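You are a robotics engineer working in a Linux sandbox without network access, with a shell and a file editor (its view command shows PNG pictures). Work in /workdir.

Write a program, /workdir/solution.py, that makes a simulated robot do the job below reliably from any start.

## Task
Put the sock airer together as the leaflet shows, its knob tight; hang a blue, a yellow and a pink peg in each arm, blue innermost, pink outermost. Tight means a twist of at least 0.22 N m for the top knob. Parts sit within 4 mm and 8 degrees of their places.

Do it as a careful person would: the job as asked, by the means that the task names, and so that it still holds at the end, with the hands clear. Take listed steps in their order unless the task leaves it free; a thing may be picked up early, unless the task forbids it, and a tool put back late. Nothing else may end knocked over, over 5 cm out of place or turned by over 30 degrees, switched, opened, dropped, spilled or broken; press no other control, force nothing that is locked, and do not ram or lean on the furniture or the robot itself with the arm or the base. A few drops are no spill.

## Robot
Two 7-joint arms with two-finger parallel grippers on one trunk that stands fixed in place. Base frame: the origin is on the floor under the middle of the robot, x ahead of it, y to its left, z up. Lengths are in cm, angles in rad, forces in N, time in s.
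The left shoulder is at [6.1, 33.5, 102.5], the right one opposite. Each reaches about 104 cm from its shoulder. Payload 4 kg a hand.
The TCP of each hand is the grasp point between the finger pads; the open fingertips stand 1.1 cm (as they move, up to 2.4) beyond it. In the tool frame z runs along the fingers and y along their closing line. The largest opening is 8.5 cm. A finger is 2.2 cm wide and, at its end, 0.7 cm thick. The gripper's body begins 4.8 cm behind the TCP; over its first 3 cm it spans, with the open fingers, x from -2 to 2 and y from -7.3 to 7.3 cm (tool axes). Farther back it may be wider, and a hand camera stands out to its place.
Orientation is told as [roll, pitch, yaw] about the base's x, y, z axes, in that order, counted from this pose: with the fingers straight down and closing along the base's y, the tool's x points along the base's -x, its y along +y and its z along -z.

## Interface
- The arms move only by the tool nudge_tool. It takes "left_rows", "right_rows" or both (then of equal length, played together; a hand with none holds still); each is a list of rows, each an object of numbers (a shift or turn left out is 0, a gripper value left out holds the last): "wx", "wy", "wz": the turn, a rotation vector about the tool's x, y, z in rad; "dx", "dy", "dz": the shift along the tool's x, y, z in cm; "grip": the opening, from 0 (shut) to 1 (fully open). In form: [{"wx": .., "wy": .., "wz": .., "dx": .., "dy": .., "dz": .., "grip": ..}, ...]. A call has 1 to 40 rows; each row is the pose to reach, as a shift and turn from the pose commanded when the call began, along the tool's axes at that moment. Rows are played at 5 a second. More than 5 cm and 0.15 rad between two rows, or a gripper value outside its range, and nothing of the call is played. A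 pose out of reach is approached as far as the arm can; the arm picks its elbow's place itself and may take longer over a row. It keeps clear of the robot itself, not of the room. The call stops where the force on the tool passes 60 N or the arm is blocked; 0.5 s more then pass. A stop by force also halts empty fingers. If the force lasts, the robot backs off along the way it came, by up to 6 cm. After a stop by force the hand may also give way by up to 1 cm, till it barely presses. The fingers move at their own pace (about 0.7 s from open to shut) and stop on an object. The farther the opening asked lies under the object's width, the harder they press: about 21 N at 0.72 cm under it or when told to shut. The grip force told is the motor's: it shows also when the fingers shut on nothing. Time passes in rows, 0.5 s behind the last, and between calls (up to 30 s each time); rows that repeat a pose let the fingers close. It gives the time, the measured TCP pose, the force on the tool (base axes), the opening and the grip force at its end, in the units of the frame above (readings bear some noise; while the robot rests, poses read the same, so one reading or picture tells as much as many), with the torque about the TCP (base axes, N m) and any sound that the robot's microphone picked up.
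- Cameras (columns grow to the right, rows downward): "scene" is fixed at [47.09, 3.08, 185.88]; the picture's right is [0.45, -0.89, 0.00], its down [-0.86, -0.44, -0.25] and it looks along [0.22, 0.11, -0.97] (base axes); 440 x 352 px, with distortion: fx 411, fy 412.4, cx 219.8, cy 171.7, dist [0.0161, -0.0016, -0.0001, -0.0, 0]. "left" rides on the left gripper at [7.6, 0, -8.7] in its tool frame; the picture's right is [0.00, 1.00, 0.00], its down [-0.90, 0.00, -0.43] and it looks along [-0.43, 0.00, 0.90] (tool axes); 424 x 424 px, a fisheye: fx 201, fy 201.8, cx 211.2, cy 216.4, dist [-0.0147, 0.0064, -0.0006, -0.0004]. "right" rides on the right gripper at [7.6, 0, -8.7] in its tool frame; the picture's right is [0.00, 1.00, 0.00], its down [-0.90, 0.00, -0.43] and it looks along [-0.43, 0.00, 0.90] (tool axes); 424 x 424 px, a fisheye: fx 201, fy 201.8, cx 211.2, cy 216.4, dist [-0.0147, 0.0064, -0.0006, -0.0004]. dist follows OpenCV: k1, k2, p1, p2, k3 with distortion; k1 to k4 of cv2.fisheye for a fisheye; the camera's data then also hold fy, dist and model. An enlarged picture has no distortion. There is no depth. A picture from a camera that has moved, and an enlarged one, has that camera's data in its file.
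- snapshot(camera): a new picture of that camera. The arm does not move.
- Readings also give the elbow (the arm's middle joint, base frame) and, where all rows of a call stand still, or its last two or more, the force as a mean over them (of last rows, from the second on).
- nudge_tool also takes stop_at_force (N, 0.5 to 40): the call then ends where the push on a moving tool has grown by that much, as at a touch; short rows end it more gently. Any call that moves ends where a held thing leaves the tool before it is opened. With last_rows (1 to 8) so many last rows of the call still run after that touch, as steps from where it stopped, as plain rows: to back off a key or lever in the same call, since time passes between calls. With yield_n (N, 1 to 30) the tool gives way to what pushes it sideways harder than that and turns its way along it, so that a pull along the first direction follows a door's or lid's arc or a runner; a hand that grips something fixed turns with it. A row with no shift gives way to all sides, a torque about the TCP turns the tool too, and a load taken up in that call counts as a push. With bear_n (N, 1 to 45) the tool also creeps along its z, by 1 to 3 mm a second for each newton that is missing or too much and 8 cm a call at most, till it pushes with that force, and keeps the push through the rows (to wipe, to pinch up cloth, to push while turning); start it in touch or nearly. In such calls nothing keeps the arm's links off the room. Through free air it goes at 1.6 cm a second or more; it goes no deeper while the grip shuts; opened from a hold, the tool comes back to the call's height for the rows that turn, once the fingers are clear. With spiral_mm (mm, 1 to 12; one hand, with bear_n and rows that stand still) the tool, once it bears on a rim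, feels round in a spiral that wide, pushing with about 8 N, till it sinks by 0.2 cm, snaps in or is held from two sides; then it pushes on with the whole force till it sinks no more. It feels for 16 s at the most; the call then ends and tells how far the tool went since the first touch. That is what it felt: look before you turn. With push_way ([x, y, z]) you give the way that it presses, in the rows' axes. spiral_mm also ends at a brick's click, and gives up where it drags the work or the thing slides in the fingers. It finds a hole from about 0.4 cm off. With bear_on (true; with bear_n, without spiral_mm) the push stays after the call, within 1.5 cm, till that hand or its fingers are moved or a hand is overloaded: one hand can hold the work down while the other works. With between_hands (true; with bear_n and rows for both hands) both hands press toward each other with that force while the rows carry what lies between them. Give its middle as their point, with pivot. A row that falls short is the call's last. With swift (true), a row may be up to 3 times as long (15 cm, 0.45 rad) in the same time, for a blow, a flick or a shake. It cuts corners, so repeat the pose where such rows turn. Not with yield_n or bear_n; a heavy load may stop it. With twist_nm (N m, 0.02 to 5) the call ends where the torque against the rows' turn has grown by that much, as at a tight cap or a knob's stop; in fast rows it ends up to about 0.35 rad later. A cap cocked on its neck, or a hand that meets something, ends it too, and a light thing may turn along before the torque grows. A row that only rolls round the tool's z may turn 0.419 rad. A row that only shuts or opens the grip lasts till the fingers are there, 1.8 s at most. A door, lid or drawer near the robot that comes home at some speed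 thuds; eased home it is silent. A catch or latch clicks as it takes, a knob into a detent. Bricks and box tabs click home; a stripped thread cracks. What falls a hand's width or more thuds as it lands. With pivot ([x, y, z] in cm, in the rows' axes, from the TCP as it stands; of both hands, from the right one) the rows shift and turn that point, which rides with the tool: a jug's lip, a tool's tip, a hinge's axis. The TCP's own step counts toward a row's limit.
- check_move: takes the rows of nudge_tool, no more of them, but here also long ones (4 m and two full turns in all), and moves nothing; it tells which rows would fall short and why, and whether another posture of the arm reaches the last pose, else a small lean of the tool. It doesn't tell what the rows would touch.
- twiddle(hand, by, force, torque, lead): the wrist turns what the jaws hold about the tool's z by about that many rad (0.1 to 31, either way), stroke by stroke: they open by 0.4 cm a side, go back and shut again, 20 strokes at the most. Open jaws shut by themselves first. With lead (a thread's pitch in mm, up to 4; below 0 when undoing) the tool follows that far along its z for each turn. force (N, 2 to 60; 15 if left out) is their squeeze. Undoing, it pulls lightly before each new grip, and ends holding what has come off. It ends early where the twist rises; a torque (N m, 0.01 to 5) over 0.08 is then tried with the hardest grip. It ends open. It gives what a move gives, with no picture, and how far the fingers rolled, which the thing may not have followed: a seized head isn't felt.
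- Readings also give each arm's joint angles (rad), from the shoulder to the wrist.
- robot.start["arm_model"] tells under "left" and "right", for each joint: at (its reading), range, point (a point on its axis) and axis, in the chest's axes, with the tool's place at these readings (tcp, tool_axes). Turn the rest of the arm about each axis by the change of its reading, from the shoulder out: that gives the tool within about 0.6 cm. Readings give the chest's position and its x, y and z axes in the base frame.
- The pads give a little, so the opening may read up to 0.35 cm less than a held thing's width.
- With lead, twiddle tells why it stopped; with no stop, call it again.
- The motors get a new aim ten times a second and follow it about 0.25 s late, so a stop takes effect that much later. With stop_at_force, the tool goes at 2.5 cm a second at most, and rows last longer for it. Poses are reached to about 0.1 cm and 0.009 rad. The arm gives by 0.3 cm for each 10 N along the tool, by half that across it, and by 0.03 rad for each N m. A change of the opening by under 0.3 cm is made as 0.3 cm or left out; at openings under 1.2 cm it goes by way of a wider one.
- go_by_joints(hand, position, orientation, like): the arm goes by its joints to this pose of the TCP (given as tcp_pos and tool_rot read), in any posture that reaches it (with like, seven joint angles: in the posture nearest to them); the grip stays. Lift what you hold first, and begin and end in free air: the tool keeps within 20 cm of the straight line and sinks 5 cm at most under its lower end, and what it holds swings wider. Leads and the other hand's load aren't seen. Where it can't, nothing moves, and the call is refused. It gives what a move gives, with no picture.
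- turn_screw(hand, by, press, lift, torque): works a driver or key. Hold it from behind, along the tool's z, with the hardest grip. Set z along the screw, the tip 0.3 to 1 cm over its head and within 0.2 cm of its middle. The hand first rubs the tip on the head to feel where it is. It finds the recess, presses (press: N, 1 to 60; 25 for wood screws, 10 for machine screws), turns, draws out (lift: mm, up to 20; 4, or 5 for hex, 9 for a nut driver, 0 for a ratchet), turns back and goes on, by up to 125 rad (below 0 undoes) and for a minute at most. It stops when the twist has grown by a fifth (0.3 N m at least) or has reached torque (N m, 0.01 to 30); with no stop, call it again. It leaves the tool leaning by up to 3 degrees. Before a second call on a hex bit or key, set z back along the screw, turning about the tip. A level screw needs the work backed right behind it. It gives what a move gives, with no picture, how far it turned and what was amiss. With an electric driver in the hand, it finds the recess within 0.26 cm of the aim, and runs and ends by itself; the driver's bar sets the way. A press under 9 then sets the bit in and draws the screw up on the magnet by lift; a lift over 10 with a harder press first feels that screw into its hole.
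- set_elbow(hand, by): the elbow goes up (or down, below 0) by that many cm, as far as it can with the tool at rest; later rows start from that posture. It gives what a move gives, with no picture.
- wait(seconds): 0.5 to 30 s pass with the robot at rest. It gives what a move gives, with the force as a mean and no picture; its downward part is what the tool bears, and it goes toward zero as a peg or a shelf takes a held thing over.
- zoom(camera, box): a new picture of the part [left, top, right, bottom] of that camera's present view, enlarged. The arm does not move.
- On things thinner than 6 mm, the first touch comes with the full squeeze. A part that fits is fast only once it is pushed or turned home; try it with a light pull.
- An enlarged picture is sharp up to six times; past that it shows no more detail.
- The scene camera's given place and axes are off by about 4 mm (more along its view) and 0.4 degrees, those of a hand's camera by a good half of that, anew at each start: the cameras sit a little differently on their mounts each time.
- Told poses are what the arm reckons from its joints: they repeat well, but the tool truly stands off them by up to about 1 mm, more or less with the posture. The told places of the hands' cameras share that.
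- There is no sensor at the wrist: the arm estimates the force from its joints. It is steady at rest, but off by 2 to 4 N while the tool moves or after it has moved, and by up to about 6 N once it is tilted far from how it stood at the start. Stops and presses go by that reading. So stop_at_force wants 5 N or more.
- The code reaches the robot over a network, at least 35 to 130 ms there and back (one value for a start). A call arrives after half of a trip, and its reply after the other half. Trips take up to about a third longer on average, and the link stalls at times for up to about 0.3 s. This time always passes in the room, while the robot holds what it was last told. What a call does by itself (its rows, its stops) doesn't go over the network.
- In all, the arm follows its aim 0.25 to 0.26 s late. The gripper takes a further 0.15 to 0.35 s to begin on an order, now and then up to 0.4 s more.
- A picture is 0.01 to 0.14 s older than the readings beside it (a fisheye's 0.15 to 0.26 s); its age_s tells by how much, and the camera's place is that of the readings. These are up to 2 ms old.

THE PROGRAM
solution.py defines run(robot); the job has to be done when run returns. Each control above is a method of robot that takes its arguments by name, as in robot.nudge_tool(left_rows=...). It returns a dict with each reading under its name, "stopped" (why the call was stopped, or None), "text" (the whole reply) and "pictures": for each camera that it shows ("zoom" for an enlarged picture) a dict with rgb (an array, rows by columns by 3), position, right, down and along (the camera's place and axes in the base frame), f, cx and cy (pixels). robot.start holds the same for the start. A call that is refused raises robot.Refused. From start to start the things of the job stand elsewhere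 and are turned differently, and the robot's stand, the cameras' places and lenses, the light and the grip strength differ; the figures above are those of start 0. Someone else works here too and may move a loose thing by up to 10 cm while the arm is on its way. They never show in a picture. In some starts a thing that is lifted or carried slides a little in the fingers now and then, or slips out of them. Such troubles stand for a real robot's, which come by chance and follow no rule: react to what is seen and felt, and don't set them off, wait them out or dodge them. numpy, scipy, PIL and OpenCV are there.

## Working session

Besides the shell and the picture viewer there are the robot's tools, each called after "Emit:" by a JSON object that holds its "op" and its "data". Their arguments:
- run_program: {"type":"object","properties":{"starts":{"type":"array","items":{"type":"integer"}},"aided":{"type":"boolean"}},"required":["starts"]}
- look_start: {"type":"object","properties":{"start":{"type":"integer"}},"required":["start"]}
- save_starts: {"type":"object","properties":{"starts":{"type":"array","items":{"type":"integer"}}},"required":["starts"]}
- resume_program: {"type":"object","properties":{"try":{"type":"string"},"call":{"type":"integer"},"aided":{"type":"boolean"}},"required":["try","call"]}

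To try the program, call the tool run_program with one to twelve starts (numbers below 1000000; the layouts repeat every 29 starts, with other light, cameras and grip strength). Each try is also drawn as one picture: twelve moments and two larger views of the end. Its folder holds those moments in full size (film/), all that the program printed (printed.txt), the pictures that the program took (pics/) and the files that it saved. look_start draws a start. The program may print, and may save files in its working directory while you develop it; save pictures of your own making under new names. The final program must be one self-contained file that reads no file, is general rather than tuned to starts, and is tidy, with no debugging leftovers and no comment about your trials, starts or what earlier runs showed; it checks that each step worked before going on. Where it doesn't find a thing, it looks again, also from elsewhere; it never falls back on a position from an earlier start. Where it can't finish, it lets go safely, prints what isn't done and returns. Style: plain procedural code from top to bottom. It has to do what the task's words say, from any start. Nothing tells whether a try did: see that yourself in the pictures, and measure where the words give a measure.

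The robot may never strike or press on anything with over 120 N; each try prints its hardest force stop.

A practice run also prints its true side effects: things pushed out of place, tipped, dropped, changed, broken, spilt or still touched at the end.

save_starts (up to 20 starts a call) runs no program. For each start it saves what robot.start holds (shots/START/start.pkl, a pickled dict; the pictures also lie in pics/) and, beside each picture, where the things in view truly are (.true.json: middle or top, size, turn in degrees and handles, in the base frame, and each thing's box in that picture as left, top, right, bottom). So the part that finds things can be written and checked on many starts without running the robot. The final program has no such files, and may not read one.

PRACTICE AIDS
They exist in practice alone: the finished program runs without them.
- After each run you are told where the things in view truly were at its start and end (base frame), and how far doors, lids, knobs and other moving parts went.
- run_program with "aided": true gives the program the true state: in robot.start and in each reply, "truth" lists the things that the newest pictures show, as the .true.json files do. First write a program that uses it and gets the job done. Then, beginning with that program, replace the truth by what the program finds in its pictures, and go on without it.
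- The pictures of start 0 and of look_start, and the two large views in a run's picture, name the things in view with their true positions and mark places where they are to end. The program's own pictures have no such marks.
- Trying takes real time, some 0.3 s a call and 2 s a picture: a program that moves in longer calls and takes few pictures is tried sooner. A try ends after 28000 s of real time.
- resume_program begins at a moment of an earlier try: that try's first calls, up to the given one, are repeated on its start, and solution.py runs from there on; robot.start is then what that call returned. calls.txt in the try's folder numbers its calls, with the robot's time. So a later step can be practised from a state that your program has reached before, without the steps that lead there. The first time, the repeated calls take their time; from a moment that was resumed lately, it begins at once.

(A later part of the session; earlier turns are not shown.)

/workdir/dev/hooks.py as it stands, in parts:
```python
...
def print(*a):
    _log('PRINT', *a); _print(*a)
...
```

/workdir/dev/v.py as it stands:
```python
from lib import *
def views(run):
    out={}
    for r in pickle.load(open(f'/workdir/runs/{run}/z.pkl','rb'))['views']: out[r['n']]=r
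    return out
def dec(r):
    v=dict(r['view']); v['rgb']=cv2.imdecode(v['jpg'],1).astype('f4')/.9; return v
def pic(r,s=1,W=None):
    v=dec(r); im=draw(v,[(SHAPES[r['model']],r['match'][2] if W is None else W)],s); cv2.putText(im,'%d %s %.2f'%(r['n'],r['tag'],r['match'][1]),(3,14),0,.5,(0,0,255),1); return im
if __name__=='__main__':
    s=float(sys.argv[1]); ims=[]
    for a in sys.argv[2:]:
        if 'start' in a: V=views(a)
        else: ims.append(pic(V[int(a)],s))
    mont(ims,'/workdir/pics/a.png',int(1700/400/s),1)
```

```bash
cd /workdir && grep -n "PRINT" runs/020_start{2,3,13,15,23}/log.txt | cut -d/ -f2- | sed 's/log.txt:[0-9]*://' | grep -v cut; dev/lg 020_start2 240 330 175 | head -48
```

```text
020_start2/ 225    409 PRINT Trying again: the left hand did not get hold of the arm.
020_start2/ 308    531 PRINT Trying again: the left hand did not get hold of the arm.
020_start2/ 709   1003 PRINT Trying again: the arm did not go in.
020_start3/ 151    253 PRINT Trying again: the arm is not where it was.
020_start3/ 257    424 PRINT Trying again: the arm left the right hand.
020_start13/ 270    490 PRINT Trying again: the knob is not where it was.
020_start13/ 302    518 PRINT Trying again: the knob is not where it was.
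020_start15/ 170    303 PRINT Trying again: the arm is not where it was.
020_start15/ 306    511 PRINT Trying again: the right hand did not get where it was sent.
020_start23/ 154    280 PRINT Trying again: the arm left the left hand.
020_start23/ 196    337 PRINT Trying again: the arm left the left hand.
020_start23/ 318    559 PRINT Trying again: the left hand did not get where it was sent.
 255 422 survey s54 scene cpu 10 missing []
 255 422 STEP 6 arm 2 real 772 cpu 121
 255 422 way arm right cost 12.4 HANDOVER g0 at [-4.46 0.42 1.73] z [-0.25 -0.25 -0.93] y [0.02 0.96 -0.27] hold 0.3
 259 442 v55 load right q0.48 e5.8 arm#20 [65.68 -11.6 93.27] y143.5 t22.7 ERR [-0.42 -0.6 0.37] y0 t-12
 259 442 moved in hand [-0.21 -0.01 -0.15] [-0.02 -3.65 0.06] op 2.25
 263 453 v56 load left q0.79 e13.3 arm#20 [66.2 -11.5 92.92] y145.1 t25.8 ERR [-0. -0.5 0.02] y2 t-9
 263 453 moved in hand [0.16 -0.14 0.24] [2.62 3.44 0.24] op 1.68
 267 460 press None left [-0.03 0.02 -0.01] F [0.5 -1.1 0.4] 
 268 460 v57 load left q0.80 e14.1 arm#20 [66.2 -11.13 93.05] y144.8 t26.4 ERR [-0. -0.13 0.15] y2 t-9
 268 460 moved in hand [-0.27 -0.27 -0.] [0.64 0.17 0.41] op 1.68
 274 472 v58 load left q0.80 e15.4 arm#20 [66.09 -11.12 93.02] y144.4 t26.5 ERR [0.09 0.08 0.12] y0 t1
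 274 472 way arm left cost 6.8 HANDOVER g0 at [6.73 -1.23 0.01] z [-0.51 0.86 0.01] y [-0. -0.01 1.] hold 0.1
 277 475 v59 load left q0.83 e16.6 arm#20 [66.07 -11.61 92.92] y144.7 t23.6 ERR [0.07 0.09 0.12] y1 t1
 280 481 v60 load right q0.88 e20.8 arm#20 [65.9 -11.63 92.72] y144.2 t24.1 ERR [-0.1 0.07 -0.08] y0 t1
 280 481 moved in hand [-0.11 -0.08 0.05] [0.47 -0.86 -0.67] op 3.12
 284 489 press None left [-0. 0.02 -0.02] F [-0.2 -1.2 1.3] 
 285 489 v61 load right q0.82 e15.2 arm#20 [65.9 -11.63 92.76] y143.9 t23.9 ERR [-0.1 0.07 -0.04] y-0 t1
 291 502 v62 load right q0.70 e11.9 arm#20 [65.91 -11.62 92.75] y143.8 t23.8 ERR [-0.09 0.08 -0.05] y-0 t1
 292 502 v63 tenon right q0.43 e2.2 arm#20 [65.99 -11.34 92.95] y143.8 t37.2 ERR [-0.01 0.36 0.15] y-0 t14
 292 502 rolled by -14.8
 292 502 way arm right cost 12.7 HANDOVER g0 at [-4.96 -0.46 2.01] z [-0.24 0.25 -0.94] y [0. 0.97 0.26] hold 0.5
 296 508 v64 load right q0.51 e6.7 arm#20 [66.27 0.29 92.83] y125.2 t45.8 ERR [0.27 0.19 0.03] y-1 t14
 296 508 moved in hand [0.03 -0.01 -0.05] [-0.02 -2.68 0.05] op 2.19
 300 518 v65 load left q0.52 e4.7 arm#20 [66.33 0.36 92.66] y125.8 t46.1 ERR [0.33 0.26 -0.14] y-0 t14
 300 518 moved in hand [0.11 0. 0.4] [-0.05 2.34 0.] op 1.71
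 304 526 press None left [-0.03 -0.01 -0.] F [0.4 1.6 2.2] 
 305 526 v66 load left q0.75 e10.3 arm#20 [66.16 0.34 92.56] y125.8 t45.0 ERR [0.16 0.24 -0.24] y-0 t13
 305 526 moved in hand [-0.07 0.13 -0.03] [-0.91 0.4 -0.49] op 1.71
 308 531 PRINT Trying again: the left hand did not get hold of the arm.
```

```bash
cd /workdir && dev/lg 020_start3 140 152 170 | tail -4; dev/lg 020_start3 244 258 170; echo; dev/lg 020_start23 144 155 170; dev/lg 020_start23 186 197 170 | tail -6;  dev/lg 020_start23 289 319 300; echo; dev/lg 020_start15 296 307 300
```

```text
 145 242 v34 loose right q0.85 e22.9 arm#19 [35.65 -64.2 74.67] y-134.9 t0.0 ERR [0.05 0.1 -0.03] y0 t0
 149 250 press None left [-0.05 -0.01 0.02] F [-0.3 0.4 2.6] 
 150 250 v35 loose right q0.03 e-4.5 arm#19 [35.65 -64.2 74.67] y-134.9 t0.0
 151 253 PRINT Trying again: the arm is not where it was.
 247 407 v54 loose right q0.86 e17.3 arm#19 [39.38 -68.92 74.04] y-139.5 t90.0 ERR [0.08 0.08 0.04] y-0 t0
 251 415 press None left [-0.02 0.05 -0.03] F [-1.1 1. 0.8] 
 252 415 v55 loose right q0.80 e14.3 arm#19 [39.38 -68.88 74.03] y-139.5 t90.0 ERR [0.08 0.12 0.03] y-0 t0
 255 420 v56 load right q0.70 e11.5 arm#19 [39.32 -68.98 76.02] y-139.4 t90.1 ERR [0.12 0.02 0.02] y-0 t0
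 256 420 v57 tenon right q0.54 e5.1 arm#19 [39.33 -68.99 76.02] y-139.4 t89.9 ERR [0.13 0.01 0.02] y-0 t-0
 256 420 rolled by 0.3
 256 420 way arm right cost 12.2 HANDOVER g0 at [-4.49 -2.22 -0.] z [0.26 0.96 -0.] y [-0. 0. 1.] hold 0.1
 257 424 ! row 8 the held thing left the tool; the commanded pose is now the measured one None [51.05, -58.41, 89.62] F [-0.2, 2.8, 0.2] M [-0.52, -0.13, 0.09]
 257 424 PRINT Trying again: the arm left the right hand.

 144 263 v31 loose left q0.80 e17.5 arm#19 [65.73 -15.94 74.69] y-91.0 t0.1 ERR [0.03 0.16 -0.01] y-0 t0
 148 272 press None left [-0.02 0.03 -0.04] F [-2.2 -0.4 -1.1] 
 149 272 v32 loose left q0.74 e14.5 arm#19 [65.73 -16.06 74.68] y-91.1 t0.0 ERR [0.03 0.04 -0.02] y-0 t0
 152 277 v33 load left q0.61 e10.4 arm#19 [65.74 -16.09 76.65] y-91.0 t0.3 ERR [0.04 0.01 -0.05] y0 t0
 153 277 v34 tenon left q0.44 e3.1 arm#19 [65.73 -16.09 76.67] y-91.0 t0.8 ERR [0.03 0.01 -0.03] y0 t1
 153 277 rolled by -0.8
 153 277 way arm left cost 2.3 g0 at [-6.34 -0.04 2.14] z [0.5 0.01 -0.87] y [0. 1. 0.02] hold 1.3
 154 280 ! row 4 the held thing left the tool; the commanded pose is now the measured one None [65.88, -3.82, 90.46] F [-1.8, -0.8, -0.7] M [0.14, -0.38, -0.04]
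 154 280 PRINT Trying again: the arm left the left hand.
 194 334 moved in hand [-0.13 0.01 0.07] [-0.05 -0.33 -0.09] op 2.2
 195 334 v39 tenon left q0.44 e2.6 arm#19 [66.13 -12.68 76.69] y-90.4 t0.6 ERR [0.03 0.12 -0.01] y-0 t1
 195 334 rolled by -0.7
 195 334 way arm left cost 2.0 g0 at [-4.37 -0.01 1.3] z [0.5 0.01 -0.87] y [0. 1. 0.01] hold 0.3
 196 337 ! row 4 the held thing left the tool; the commanded pose is now the measured one None [66.18, -8.33, 88.05] F [-0.5, -0.5, -0.6] M [0.03, -0.01, -0.07]
 196 337 PRINT Trying again: the arm left the left hand.
 289 488 v58 tenon right q0.52 e5.3 arm#17 [63.39 -11.35 92.91] y13.5 t54.9 ERR [-0.01 0.05 0.01] y-1 t1
 289 488 rolled by 0.3
 289 488 way arm right cost 3.0 g0 at [-4.41 -0. 1.43] z [0.5 -0.01 -0.87] y [0. 1. -0.01] hold 0.3
 294 506 v59 host right q0.70 e19.3 hub#4 [62.91 13.43 88.76] y10.9 t1.0 ERR [-0.19 -0.07 -0.04] y-0 t-1
 295 506 v60 load right q0.69 e12.7 arm#17 [70.92 15.02 95.22] y10.9 t0.8 ERR [-0.08 -0.08 -0.18] y-0 t-0
 299 516 press None left [0.05 0.01 0.93] F [1.5 -1.5 2.7] off seat [0.06 0.01 -0.1]
 301 520 press None left [0.22 -0.01 1.22] F [1.1 -0.9 0.4] off seat [0.29 0. -0.29]
 302 520 v61 load right q0.75 e9.5 arm#17 [71.05 14.95 88.92] y10.7 t2.2 ERR [-0.05 -0.05 -0.18] y-0 t0
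 302 520 moved in hand [-0.09 -0. -0.01] [0. 3.66 -0.] op 2.2
 305 523 v62 host right q0.73 e18.0 hub#4 [63.11 13.5 88.76] y11.3 t0.1 ERR [-0.09 -0. -0.04] y0 t-2
 306 523 v63 seated right q0.77 e12.5 arm#17 [70.96 15.01 89.09] y10.7 t1.0 ERR [-0.14 -0.09 -0.11] y-0 t-1
 306 523 rise 0.00
 306 523 STEP 8 arm 1 real 909 cpu 147
 306 523 way arm left cost 29.5 HANDOVER g1454 at [-5. 0. -2.13] z [0. 0. 1.] y [0.3 0.96 0.] hold 2.6
 309 537 route left n [3, 103, 9] room -0.8 (2.5 -0.8) strain [0.0, 0.4, 0.4] cpu 0.6
 313 546 v64 loose left q0.70 e23.3 arm#18 [60.26 38.57 74.29] y93.4 t179.9 ERR [-0.04 0.07 -0.01] y0 t-0
 313 546 way arm left cost 22.4 HANDOVER g1454 at [-5. 0. -2.13] z [0. 0. 1.] y [0.3 0.96 0.] hold 2.6
 313 546 route left n [16, 7, 17] room -0.7 (-0.7 -0.5) strain [0.4, 0.4, 0.4] cpu 0.3
 316 553 v65 loose left q0.79 e22.9 arm#18 [60.19 38.57 74.39] y93.3 t176.3 ERR [-0.11 0.07 0.09] y0 t-4
 317 556 SHORT left [60.19 33.54 78.98] [60.61 33.79 79.99] angle 0.03 [0.05 0.78 0.13 1.55 -0.17 0.75 -1.78] [52.97 0.74 0.67 -1.9] clock: 556.2 left_tcp_pos: [60.61, 33.79, 79.99] left_tool_rot: [0.059, -0.046, -1.204] left_force: [-0.5, 5.1, 16.7] left_mean force: [-0.87, 4.73, 17.06] left_wrist_
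 318 559 SHORT left [60.18 33.92 85.97] [59.77 33.43 84.85] angle 0.04 [0.09 0.69 0.15 1.53 -0.11 0.86 -1.84] [53.44 0.85 0.75 -1.95] clock: 558.6 left_tcp_pos: [59.77, 33.43, 84.85] left_tool_rot: [0.063, -0.007, -1.208] left_force: [-1.0, 1.8, 0.8] left_mean force: [-1.02, 1.78, 0.87] left_wrist_t
 318 559 PRINT Trying again: the left hand did not get where it was sent.

 297 498 press None left [0.09 0.09 3.25] F [-1.6 -0.2 1.5] off seat [0.39 0.38 -2.45]
 298 498 v62 load right q0.76 e17.0 arm#17 [73.98 24.03 87.06] y11.4 t38.4 ERR [-0.02 0.03 -0.04] y0 t-1
 301 504 press None left [0.04 0.01 3.35] F [-0.7 -0.3 -0.3] off seat [0.51 0.56 -2.03]
 302 504 v63 load right q0.76 e16.9 arm#17 [74.12 24.28 87.47] y14.7 t34.7 ERR [0.02 -0.02 -0.03] y1 t-0
 305 508 v64 load right q0.77 e17.3 arm#17 [72.85 23.65 90.44] y13.2 t38.5 ERR [0.05 0.05 -0.06] y0 t-0
 306 511 SHORT right [69.51 22.61 92.25] [68.53 23.35 94.5] angle 0.07 [1.54 1.56 1.45 1.33 -0.18 -0.04 -1.35] [59.19 0.95 -0.47 1.15] clock: 511.1 left_tcp_pos: [12.32, 61.7, 106.47] left_tool_rot: [0.003, -0.002, -1.793] left_force: [0.6, 0.3, 1.3] left_mean force: [0.62, 0.38, 1.18] left_wrist_to
 306 511 PRINT Trying again: the right hand did not get where it was sent.
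 306 511 route right n [8, 56, 5] room -1.2 (-1.2 2.5) strain [0.6, 1.4, 0.0] cpu 0.5
 307 515 SHORT right [71.77 -6.02 98.] [71.66 -6.81 95.28] angle 0.07 [0.31 0.68 -0.13 1.35 0.18 0.56 -0.15] [57.67 0.56 0.53 0.04] clock: 515.3 left_tcp_pos: [12.4, 61.74, 106.45] left_tool_rot: [0.002, -0.002, -1.793] left_force: [1.6, -0.2, 1.4] left_wrist_torque: [0.12, 0.18, 0.09] left_opening:
 307 515 route right n [19, 4, 16] room 2.5 (2.5 2.5) strain [0.0, 0.0, 0.0] cpu 0.1
```

```bash
cd /workdir/dev && python v.py 1 020_start13 65 66 68 020_start15 9 10 020_start3 56 020_start23 33 52
```

```text
(no output)
```

View /workdir/pics/a.png

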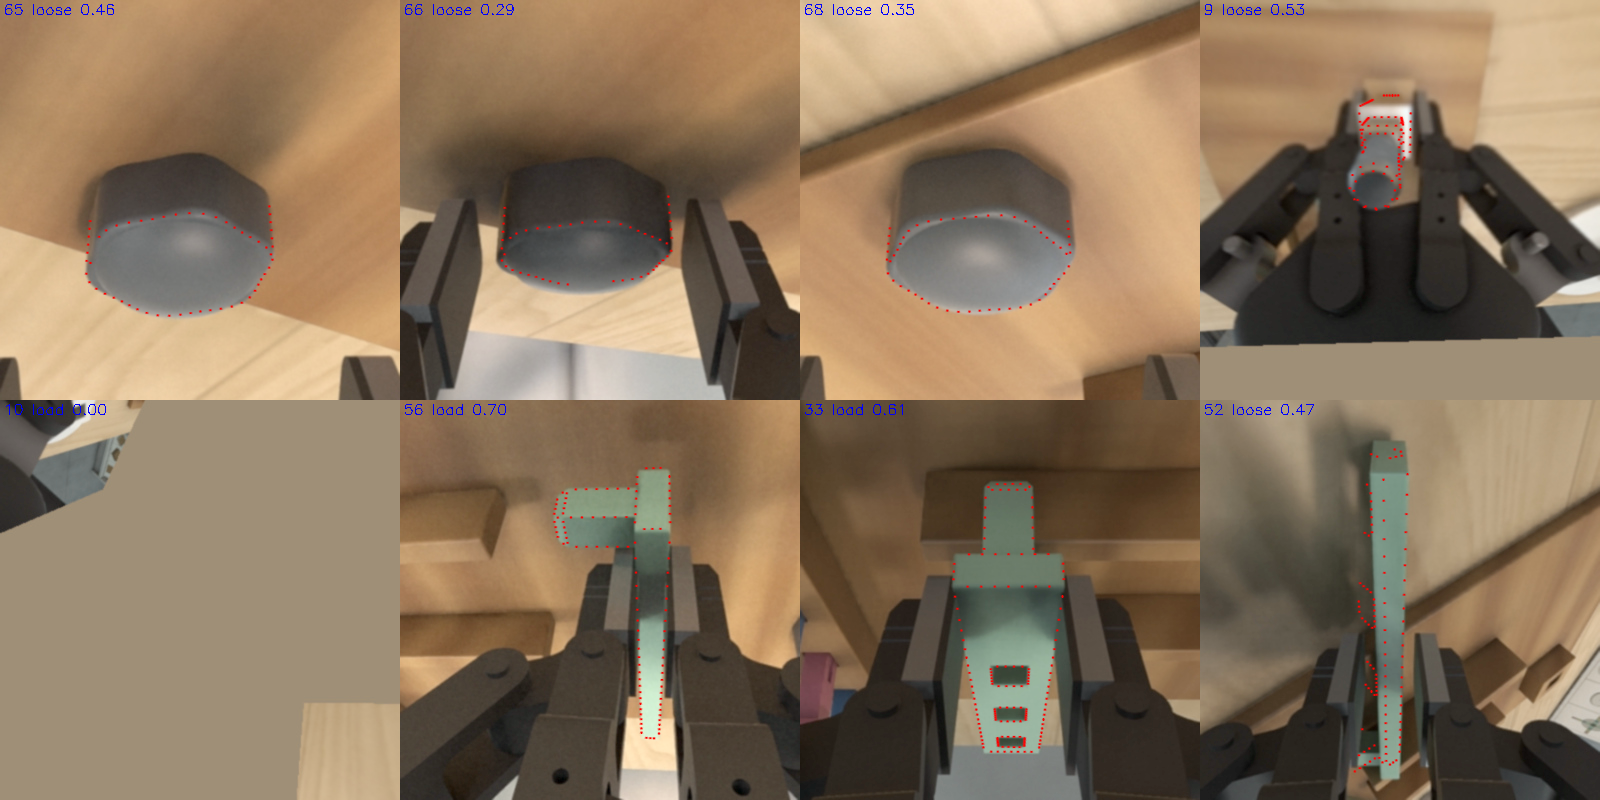

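```bash
cd /workdir && dev/lg 020_start15 232 297 160 | tail -42; python - <<'E'
import cv2
a=cv2.imread('/workdir/runs/020_start23/s2.jpg'); b=cv2.imread('/workdir/runs/020_start15/s3.jpg'); print(a.shape,b.shape)
cv2.imwrite('/workdir/pics/a.png',cv2.hconcat([a[100:700,50:750],b[100:700,50:750]]))
E
```

```text
 233 401 press None left [-0. -0.01 -0.04] F [2.3 1.3 2.9] 
 234 401 v46 loose left q0.56 e6.2 arm#17 [71.72 55.76 73.92] y-13.1 t68.9 ERR [-0.08 -0.04 0.12] y-0 t-3
 237 405 v47 load left q0.82 e13.1 arm#17 [71.68 55.74 75.88] y-12.9 t70.5 ERR [-0.12 0.04 0.18] y0 t-2
 237 405 way arm left cost 10.2 HANDOVER g0 at [-0.38 2.67 -0.02] z [0.24 -0.97 -0.] y [0. 0. 1.] hold 0.3
 240 412 v48 load left q0.75 e10.9 arm#17 [70.69 10.11 102.9] y21.2 t29.5 ERR [-0.11 0.01 0.1] y1 t-1
 243 419 v49 load right q0.78 e19.9 arm#17 [70.85 10.12 102.71] y19.9 t29.6 ERR [0.05 0.12 -0.09] y-0 t-1
 243 419 moved in hand [0.17 -0.1 0.14] [0.1 -1.23 0.39] op 3.12
 247 426 press None left [-0.02 0.01 -0.01] F [-2.4 1.5 1.] 
 248 426 v50 load right q0.86 e22.4 arm#17 [70.8 10.04 102.77] y19.9 t29.5 ERR [-0. 0.04 -0.03] y-0 t-1
 254 439 v51 load right q0.83 e22.0 arm#17 [70.79 10.08 102.76] y20.0 t29.5 ERR [-0.01 -0.02 -0.04] y-0 t-1
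 254 439 way arm right cost 5.0 g0 at [-4.68 0.01 1.16] z [0.71 0. -0.71] y [-0. -1. -0.01] hold 0.3
 257 444 v52 host right q0.51 e5.3 hub#4 [66.4 22.05 88.8] y12.8 t0.1 ERR [0. 0.05 0.] y2 t-2
 258 444 v53 load right q0.87 e23.9 arm#17 [74.28 23.56 95.17] y11.3 t0.4 ERR [0.08 -0.04 -0.03] y0 t-1
 262 451 press None left [0.02 0.06 2.86] F [-1.6 0.7 -1.4] off seat [-0.03 0.07 1.78]
 264 453 v54 load right q0.87 e23.5 arm#17 [74. 23.76 91.56] y13.3 t4.2 ERR [0. -0.04 -0.04] y0 t-1
 264 453 moved in hand [0.03 -0. -0.04] [-0.01 -3.64 0.01] op 2.2
 268 461 press None left [-0.01 0.05 0.85] F [0.4 0.6 2.7] off seat [-0.16 0.12 -0.23]
 270 464 press None left [0.27 -0.01 1.28] F [-0.4 1.1 0.1] off seat [0.12 0.12 -0.35]
 272 464 v55 load right q0.73 e16.7 arm#17 [73.35 23.77 87.68] y13.3 t33.3 ERR [0.05 0.07 -0.12] y0 t-1
 272 464 moved in hand [0.56 -0.02 -0.22] [-0. -33.95 -0.07] op 2.2
 274 469 press None left [0.31 0.03 2.85] F [-1. 0.4 2.6] off seat [-0.03 0.19 -2.26]
 275 469 v56 load right q0.76 e17.6 arm#17 [73.53 23.85 87.25] y13.5 t35.7 ERR [0.03 -0.05 -0.05] y1 t-0
 277 472 press None left [0.31 0.06 2.85] F [-2. -0.4 2.7] off seat [0.21 0.29 -2.36]
 278 472 v57 load right q0.73 e15.9 arm#17 [73.81 24.01 87.15] y15.2 t36.2 ERR [0.01 0.01 -0.05] y0 t-1
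 281 477 press None left [0.08 0.06 2.97] F [-0.6 0.9 -0.2] off seat [0.32 0.23 -2.34]
 282 477 v58 load right q0.75 e16.7 arm#17 [73.92 23.9 87.15] y12.5 t36.3 ERR [0.02 0. -0.05] y1 t-1
 285 482 press None left [0.03 0.03 2.92] F [-1.2 1.8 1.5] off seat [0.35 0.32 -2.25]
 286 482 v59 load right q0.74 e16.5 arm#17 [73.97 24.02 87.23] y13.7 t35.4 ERR [0.07 0.02 -0.07] y1 t-1
 289 488 press None left [0.01 0.1 3.2] F [-0.7 -0.8 3.4] off seat [0.12 0.39 -2.81]
 290 488 v60 load right q0.73 e16.4 arm#17 [73.65 24.07 86.73] y14.2 t41.8 ERR [0.05 0.07 -0.07] y0 t-0
 293 493 press None left [0.01 -0.01 3.25] F [-1.8 0.3 2.] off seat [0.24 0.55 -2.38]
 294 493 v61 load right q0.75 e16.6 arm#17 [73.82 24.3 87.14] y17.3 t38.0 ERR [0.02 -0. -0.06] y0 t-1
 297 498 press None left [0.09 0.09 3.25] F [-1.6 -0.2 1.5] off seat [0.39 0.38 -2.45]
(800, 800, 3) (800, 800, 3)
```

View /workdir/pics/a.png

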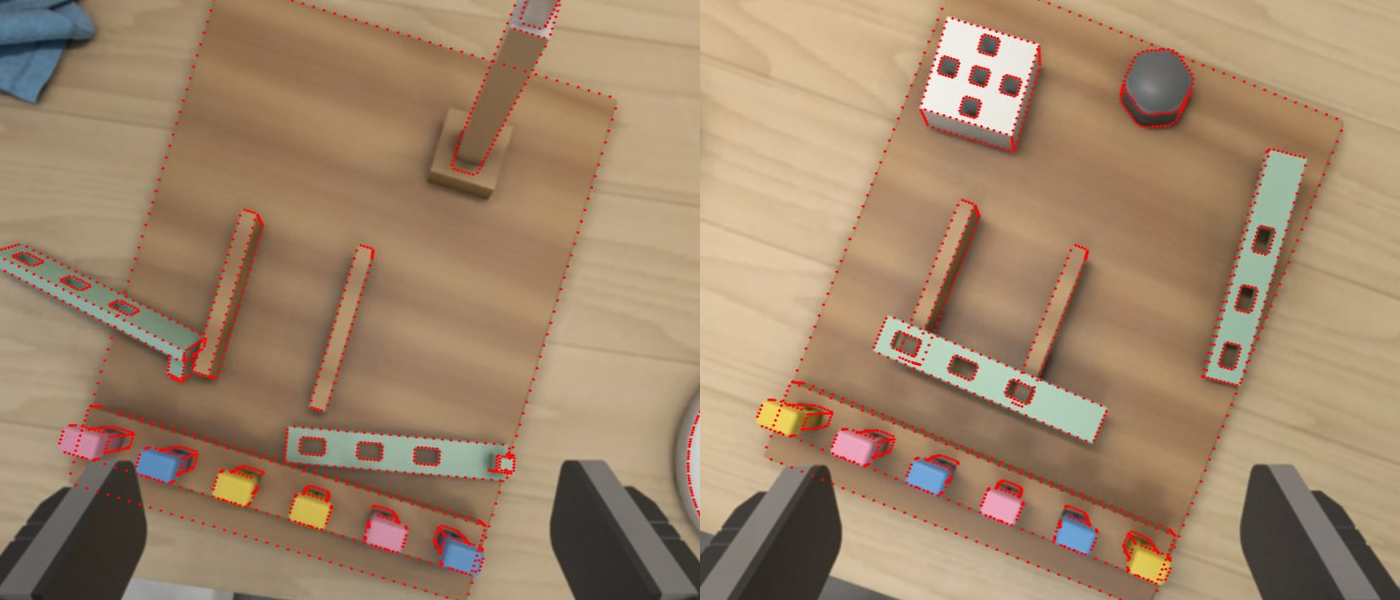

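```bash
cd /workdir/dev && python v.py 1 020_start15 52 53 54 70 020_start13 60 020_start1 56 020_start5 26 020_start13 22; cd ..; for s in 0 1 3 5 8 13 15 23; do echo -n "s$s: "; grep -E "STEP|off seat" runs/020_start$s/log.txt | sed -E 's/.*STEP [0-9]+ ([a-z]+).*/| \1/; s/.*off seat.* (-?[0-9.]+) *\]/\1/' | tr '\n' ' '; echo; done
```

```text
s0: | foot | post 0.06 0.05 | hub 0.06 -0.62 | arm 0.02 -0.08 | arm 0.07 -0. | arm 0.09 0.08 | arm -0.07 -0.12 | knob 0.7 | blue 3.8 -0.14 | blue 
s1: | foot | post 0.1 0.08 | hub 0.05 -0.03 | arm -0.02 -0.03 | arm -0.04 -0.04 | arm 0.07 0.05 | arm -0.12 -0.13 | knob 0.68 | blue 3.78 -0.12 | blue 
s3: | foot | post 3. 0.22 0.01 | hub 0.06 0.07 | arm 0.01 0.01 | arm | arm -0.06 -0.16 | arm | arm 0.94 0.17 | arm -0.09 -0.29 | knob 
s5: | foot | foot | post 0.08 0.08 | hub 0.08 0.07 | arm -0.01 -0.02 | arm 0.09 0.03 | arm -0.05 -0.08 | arm -0.04 -0.2 | knob 0.67 | blue 
s8: | foot | post 0.02 0.02 | hub 0.05 0.05 | arm -0.06 -0.03 | arm -0.06 -0.08 | arm -0.07 -0.25 | arm -0.16 -0.22 | knob 0.71 | blue 3.71 -0.06 | blue 
s13: | foot | post 0.09 0.09 | hub 0.06 0.03 | arm 0.02 0.03 | arm 0.82 0.17 | arm 0.2 0.16 | arm -0.09 -0.26 | knob | knob | knob 
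s15: | foot | post 0.11 0.1 | hub 0.26 -0.62 | arm -0.29 -0.34 | arm | arm -0.12 -0.19 | arm 1.78 -0.23 -0.35 -2.26 -2.36 -2.34 -2.25 -2.81 -2.38 -2.45 -2.03 | arm -0.2 -0.52 | arm 0.06 0.02 | knob 
s23: | foot | post 0.11 0.11 | hub -0.05 -0.08 | arm 0.01 -0.03 | arm | arm | arm -0.02 -0.05 | arm -0.1 -0.29 | arm | arm 
```

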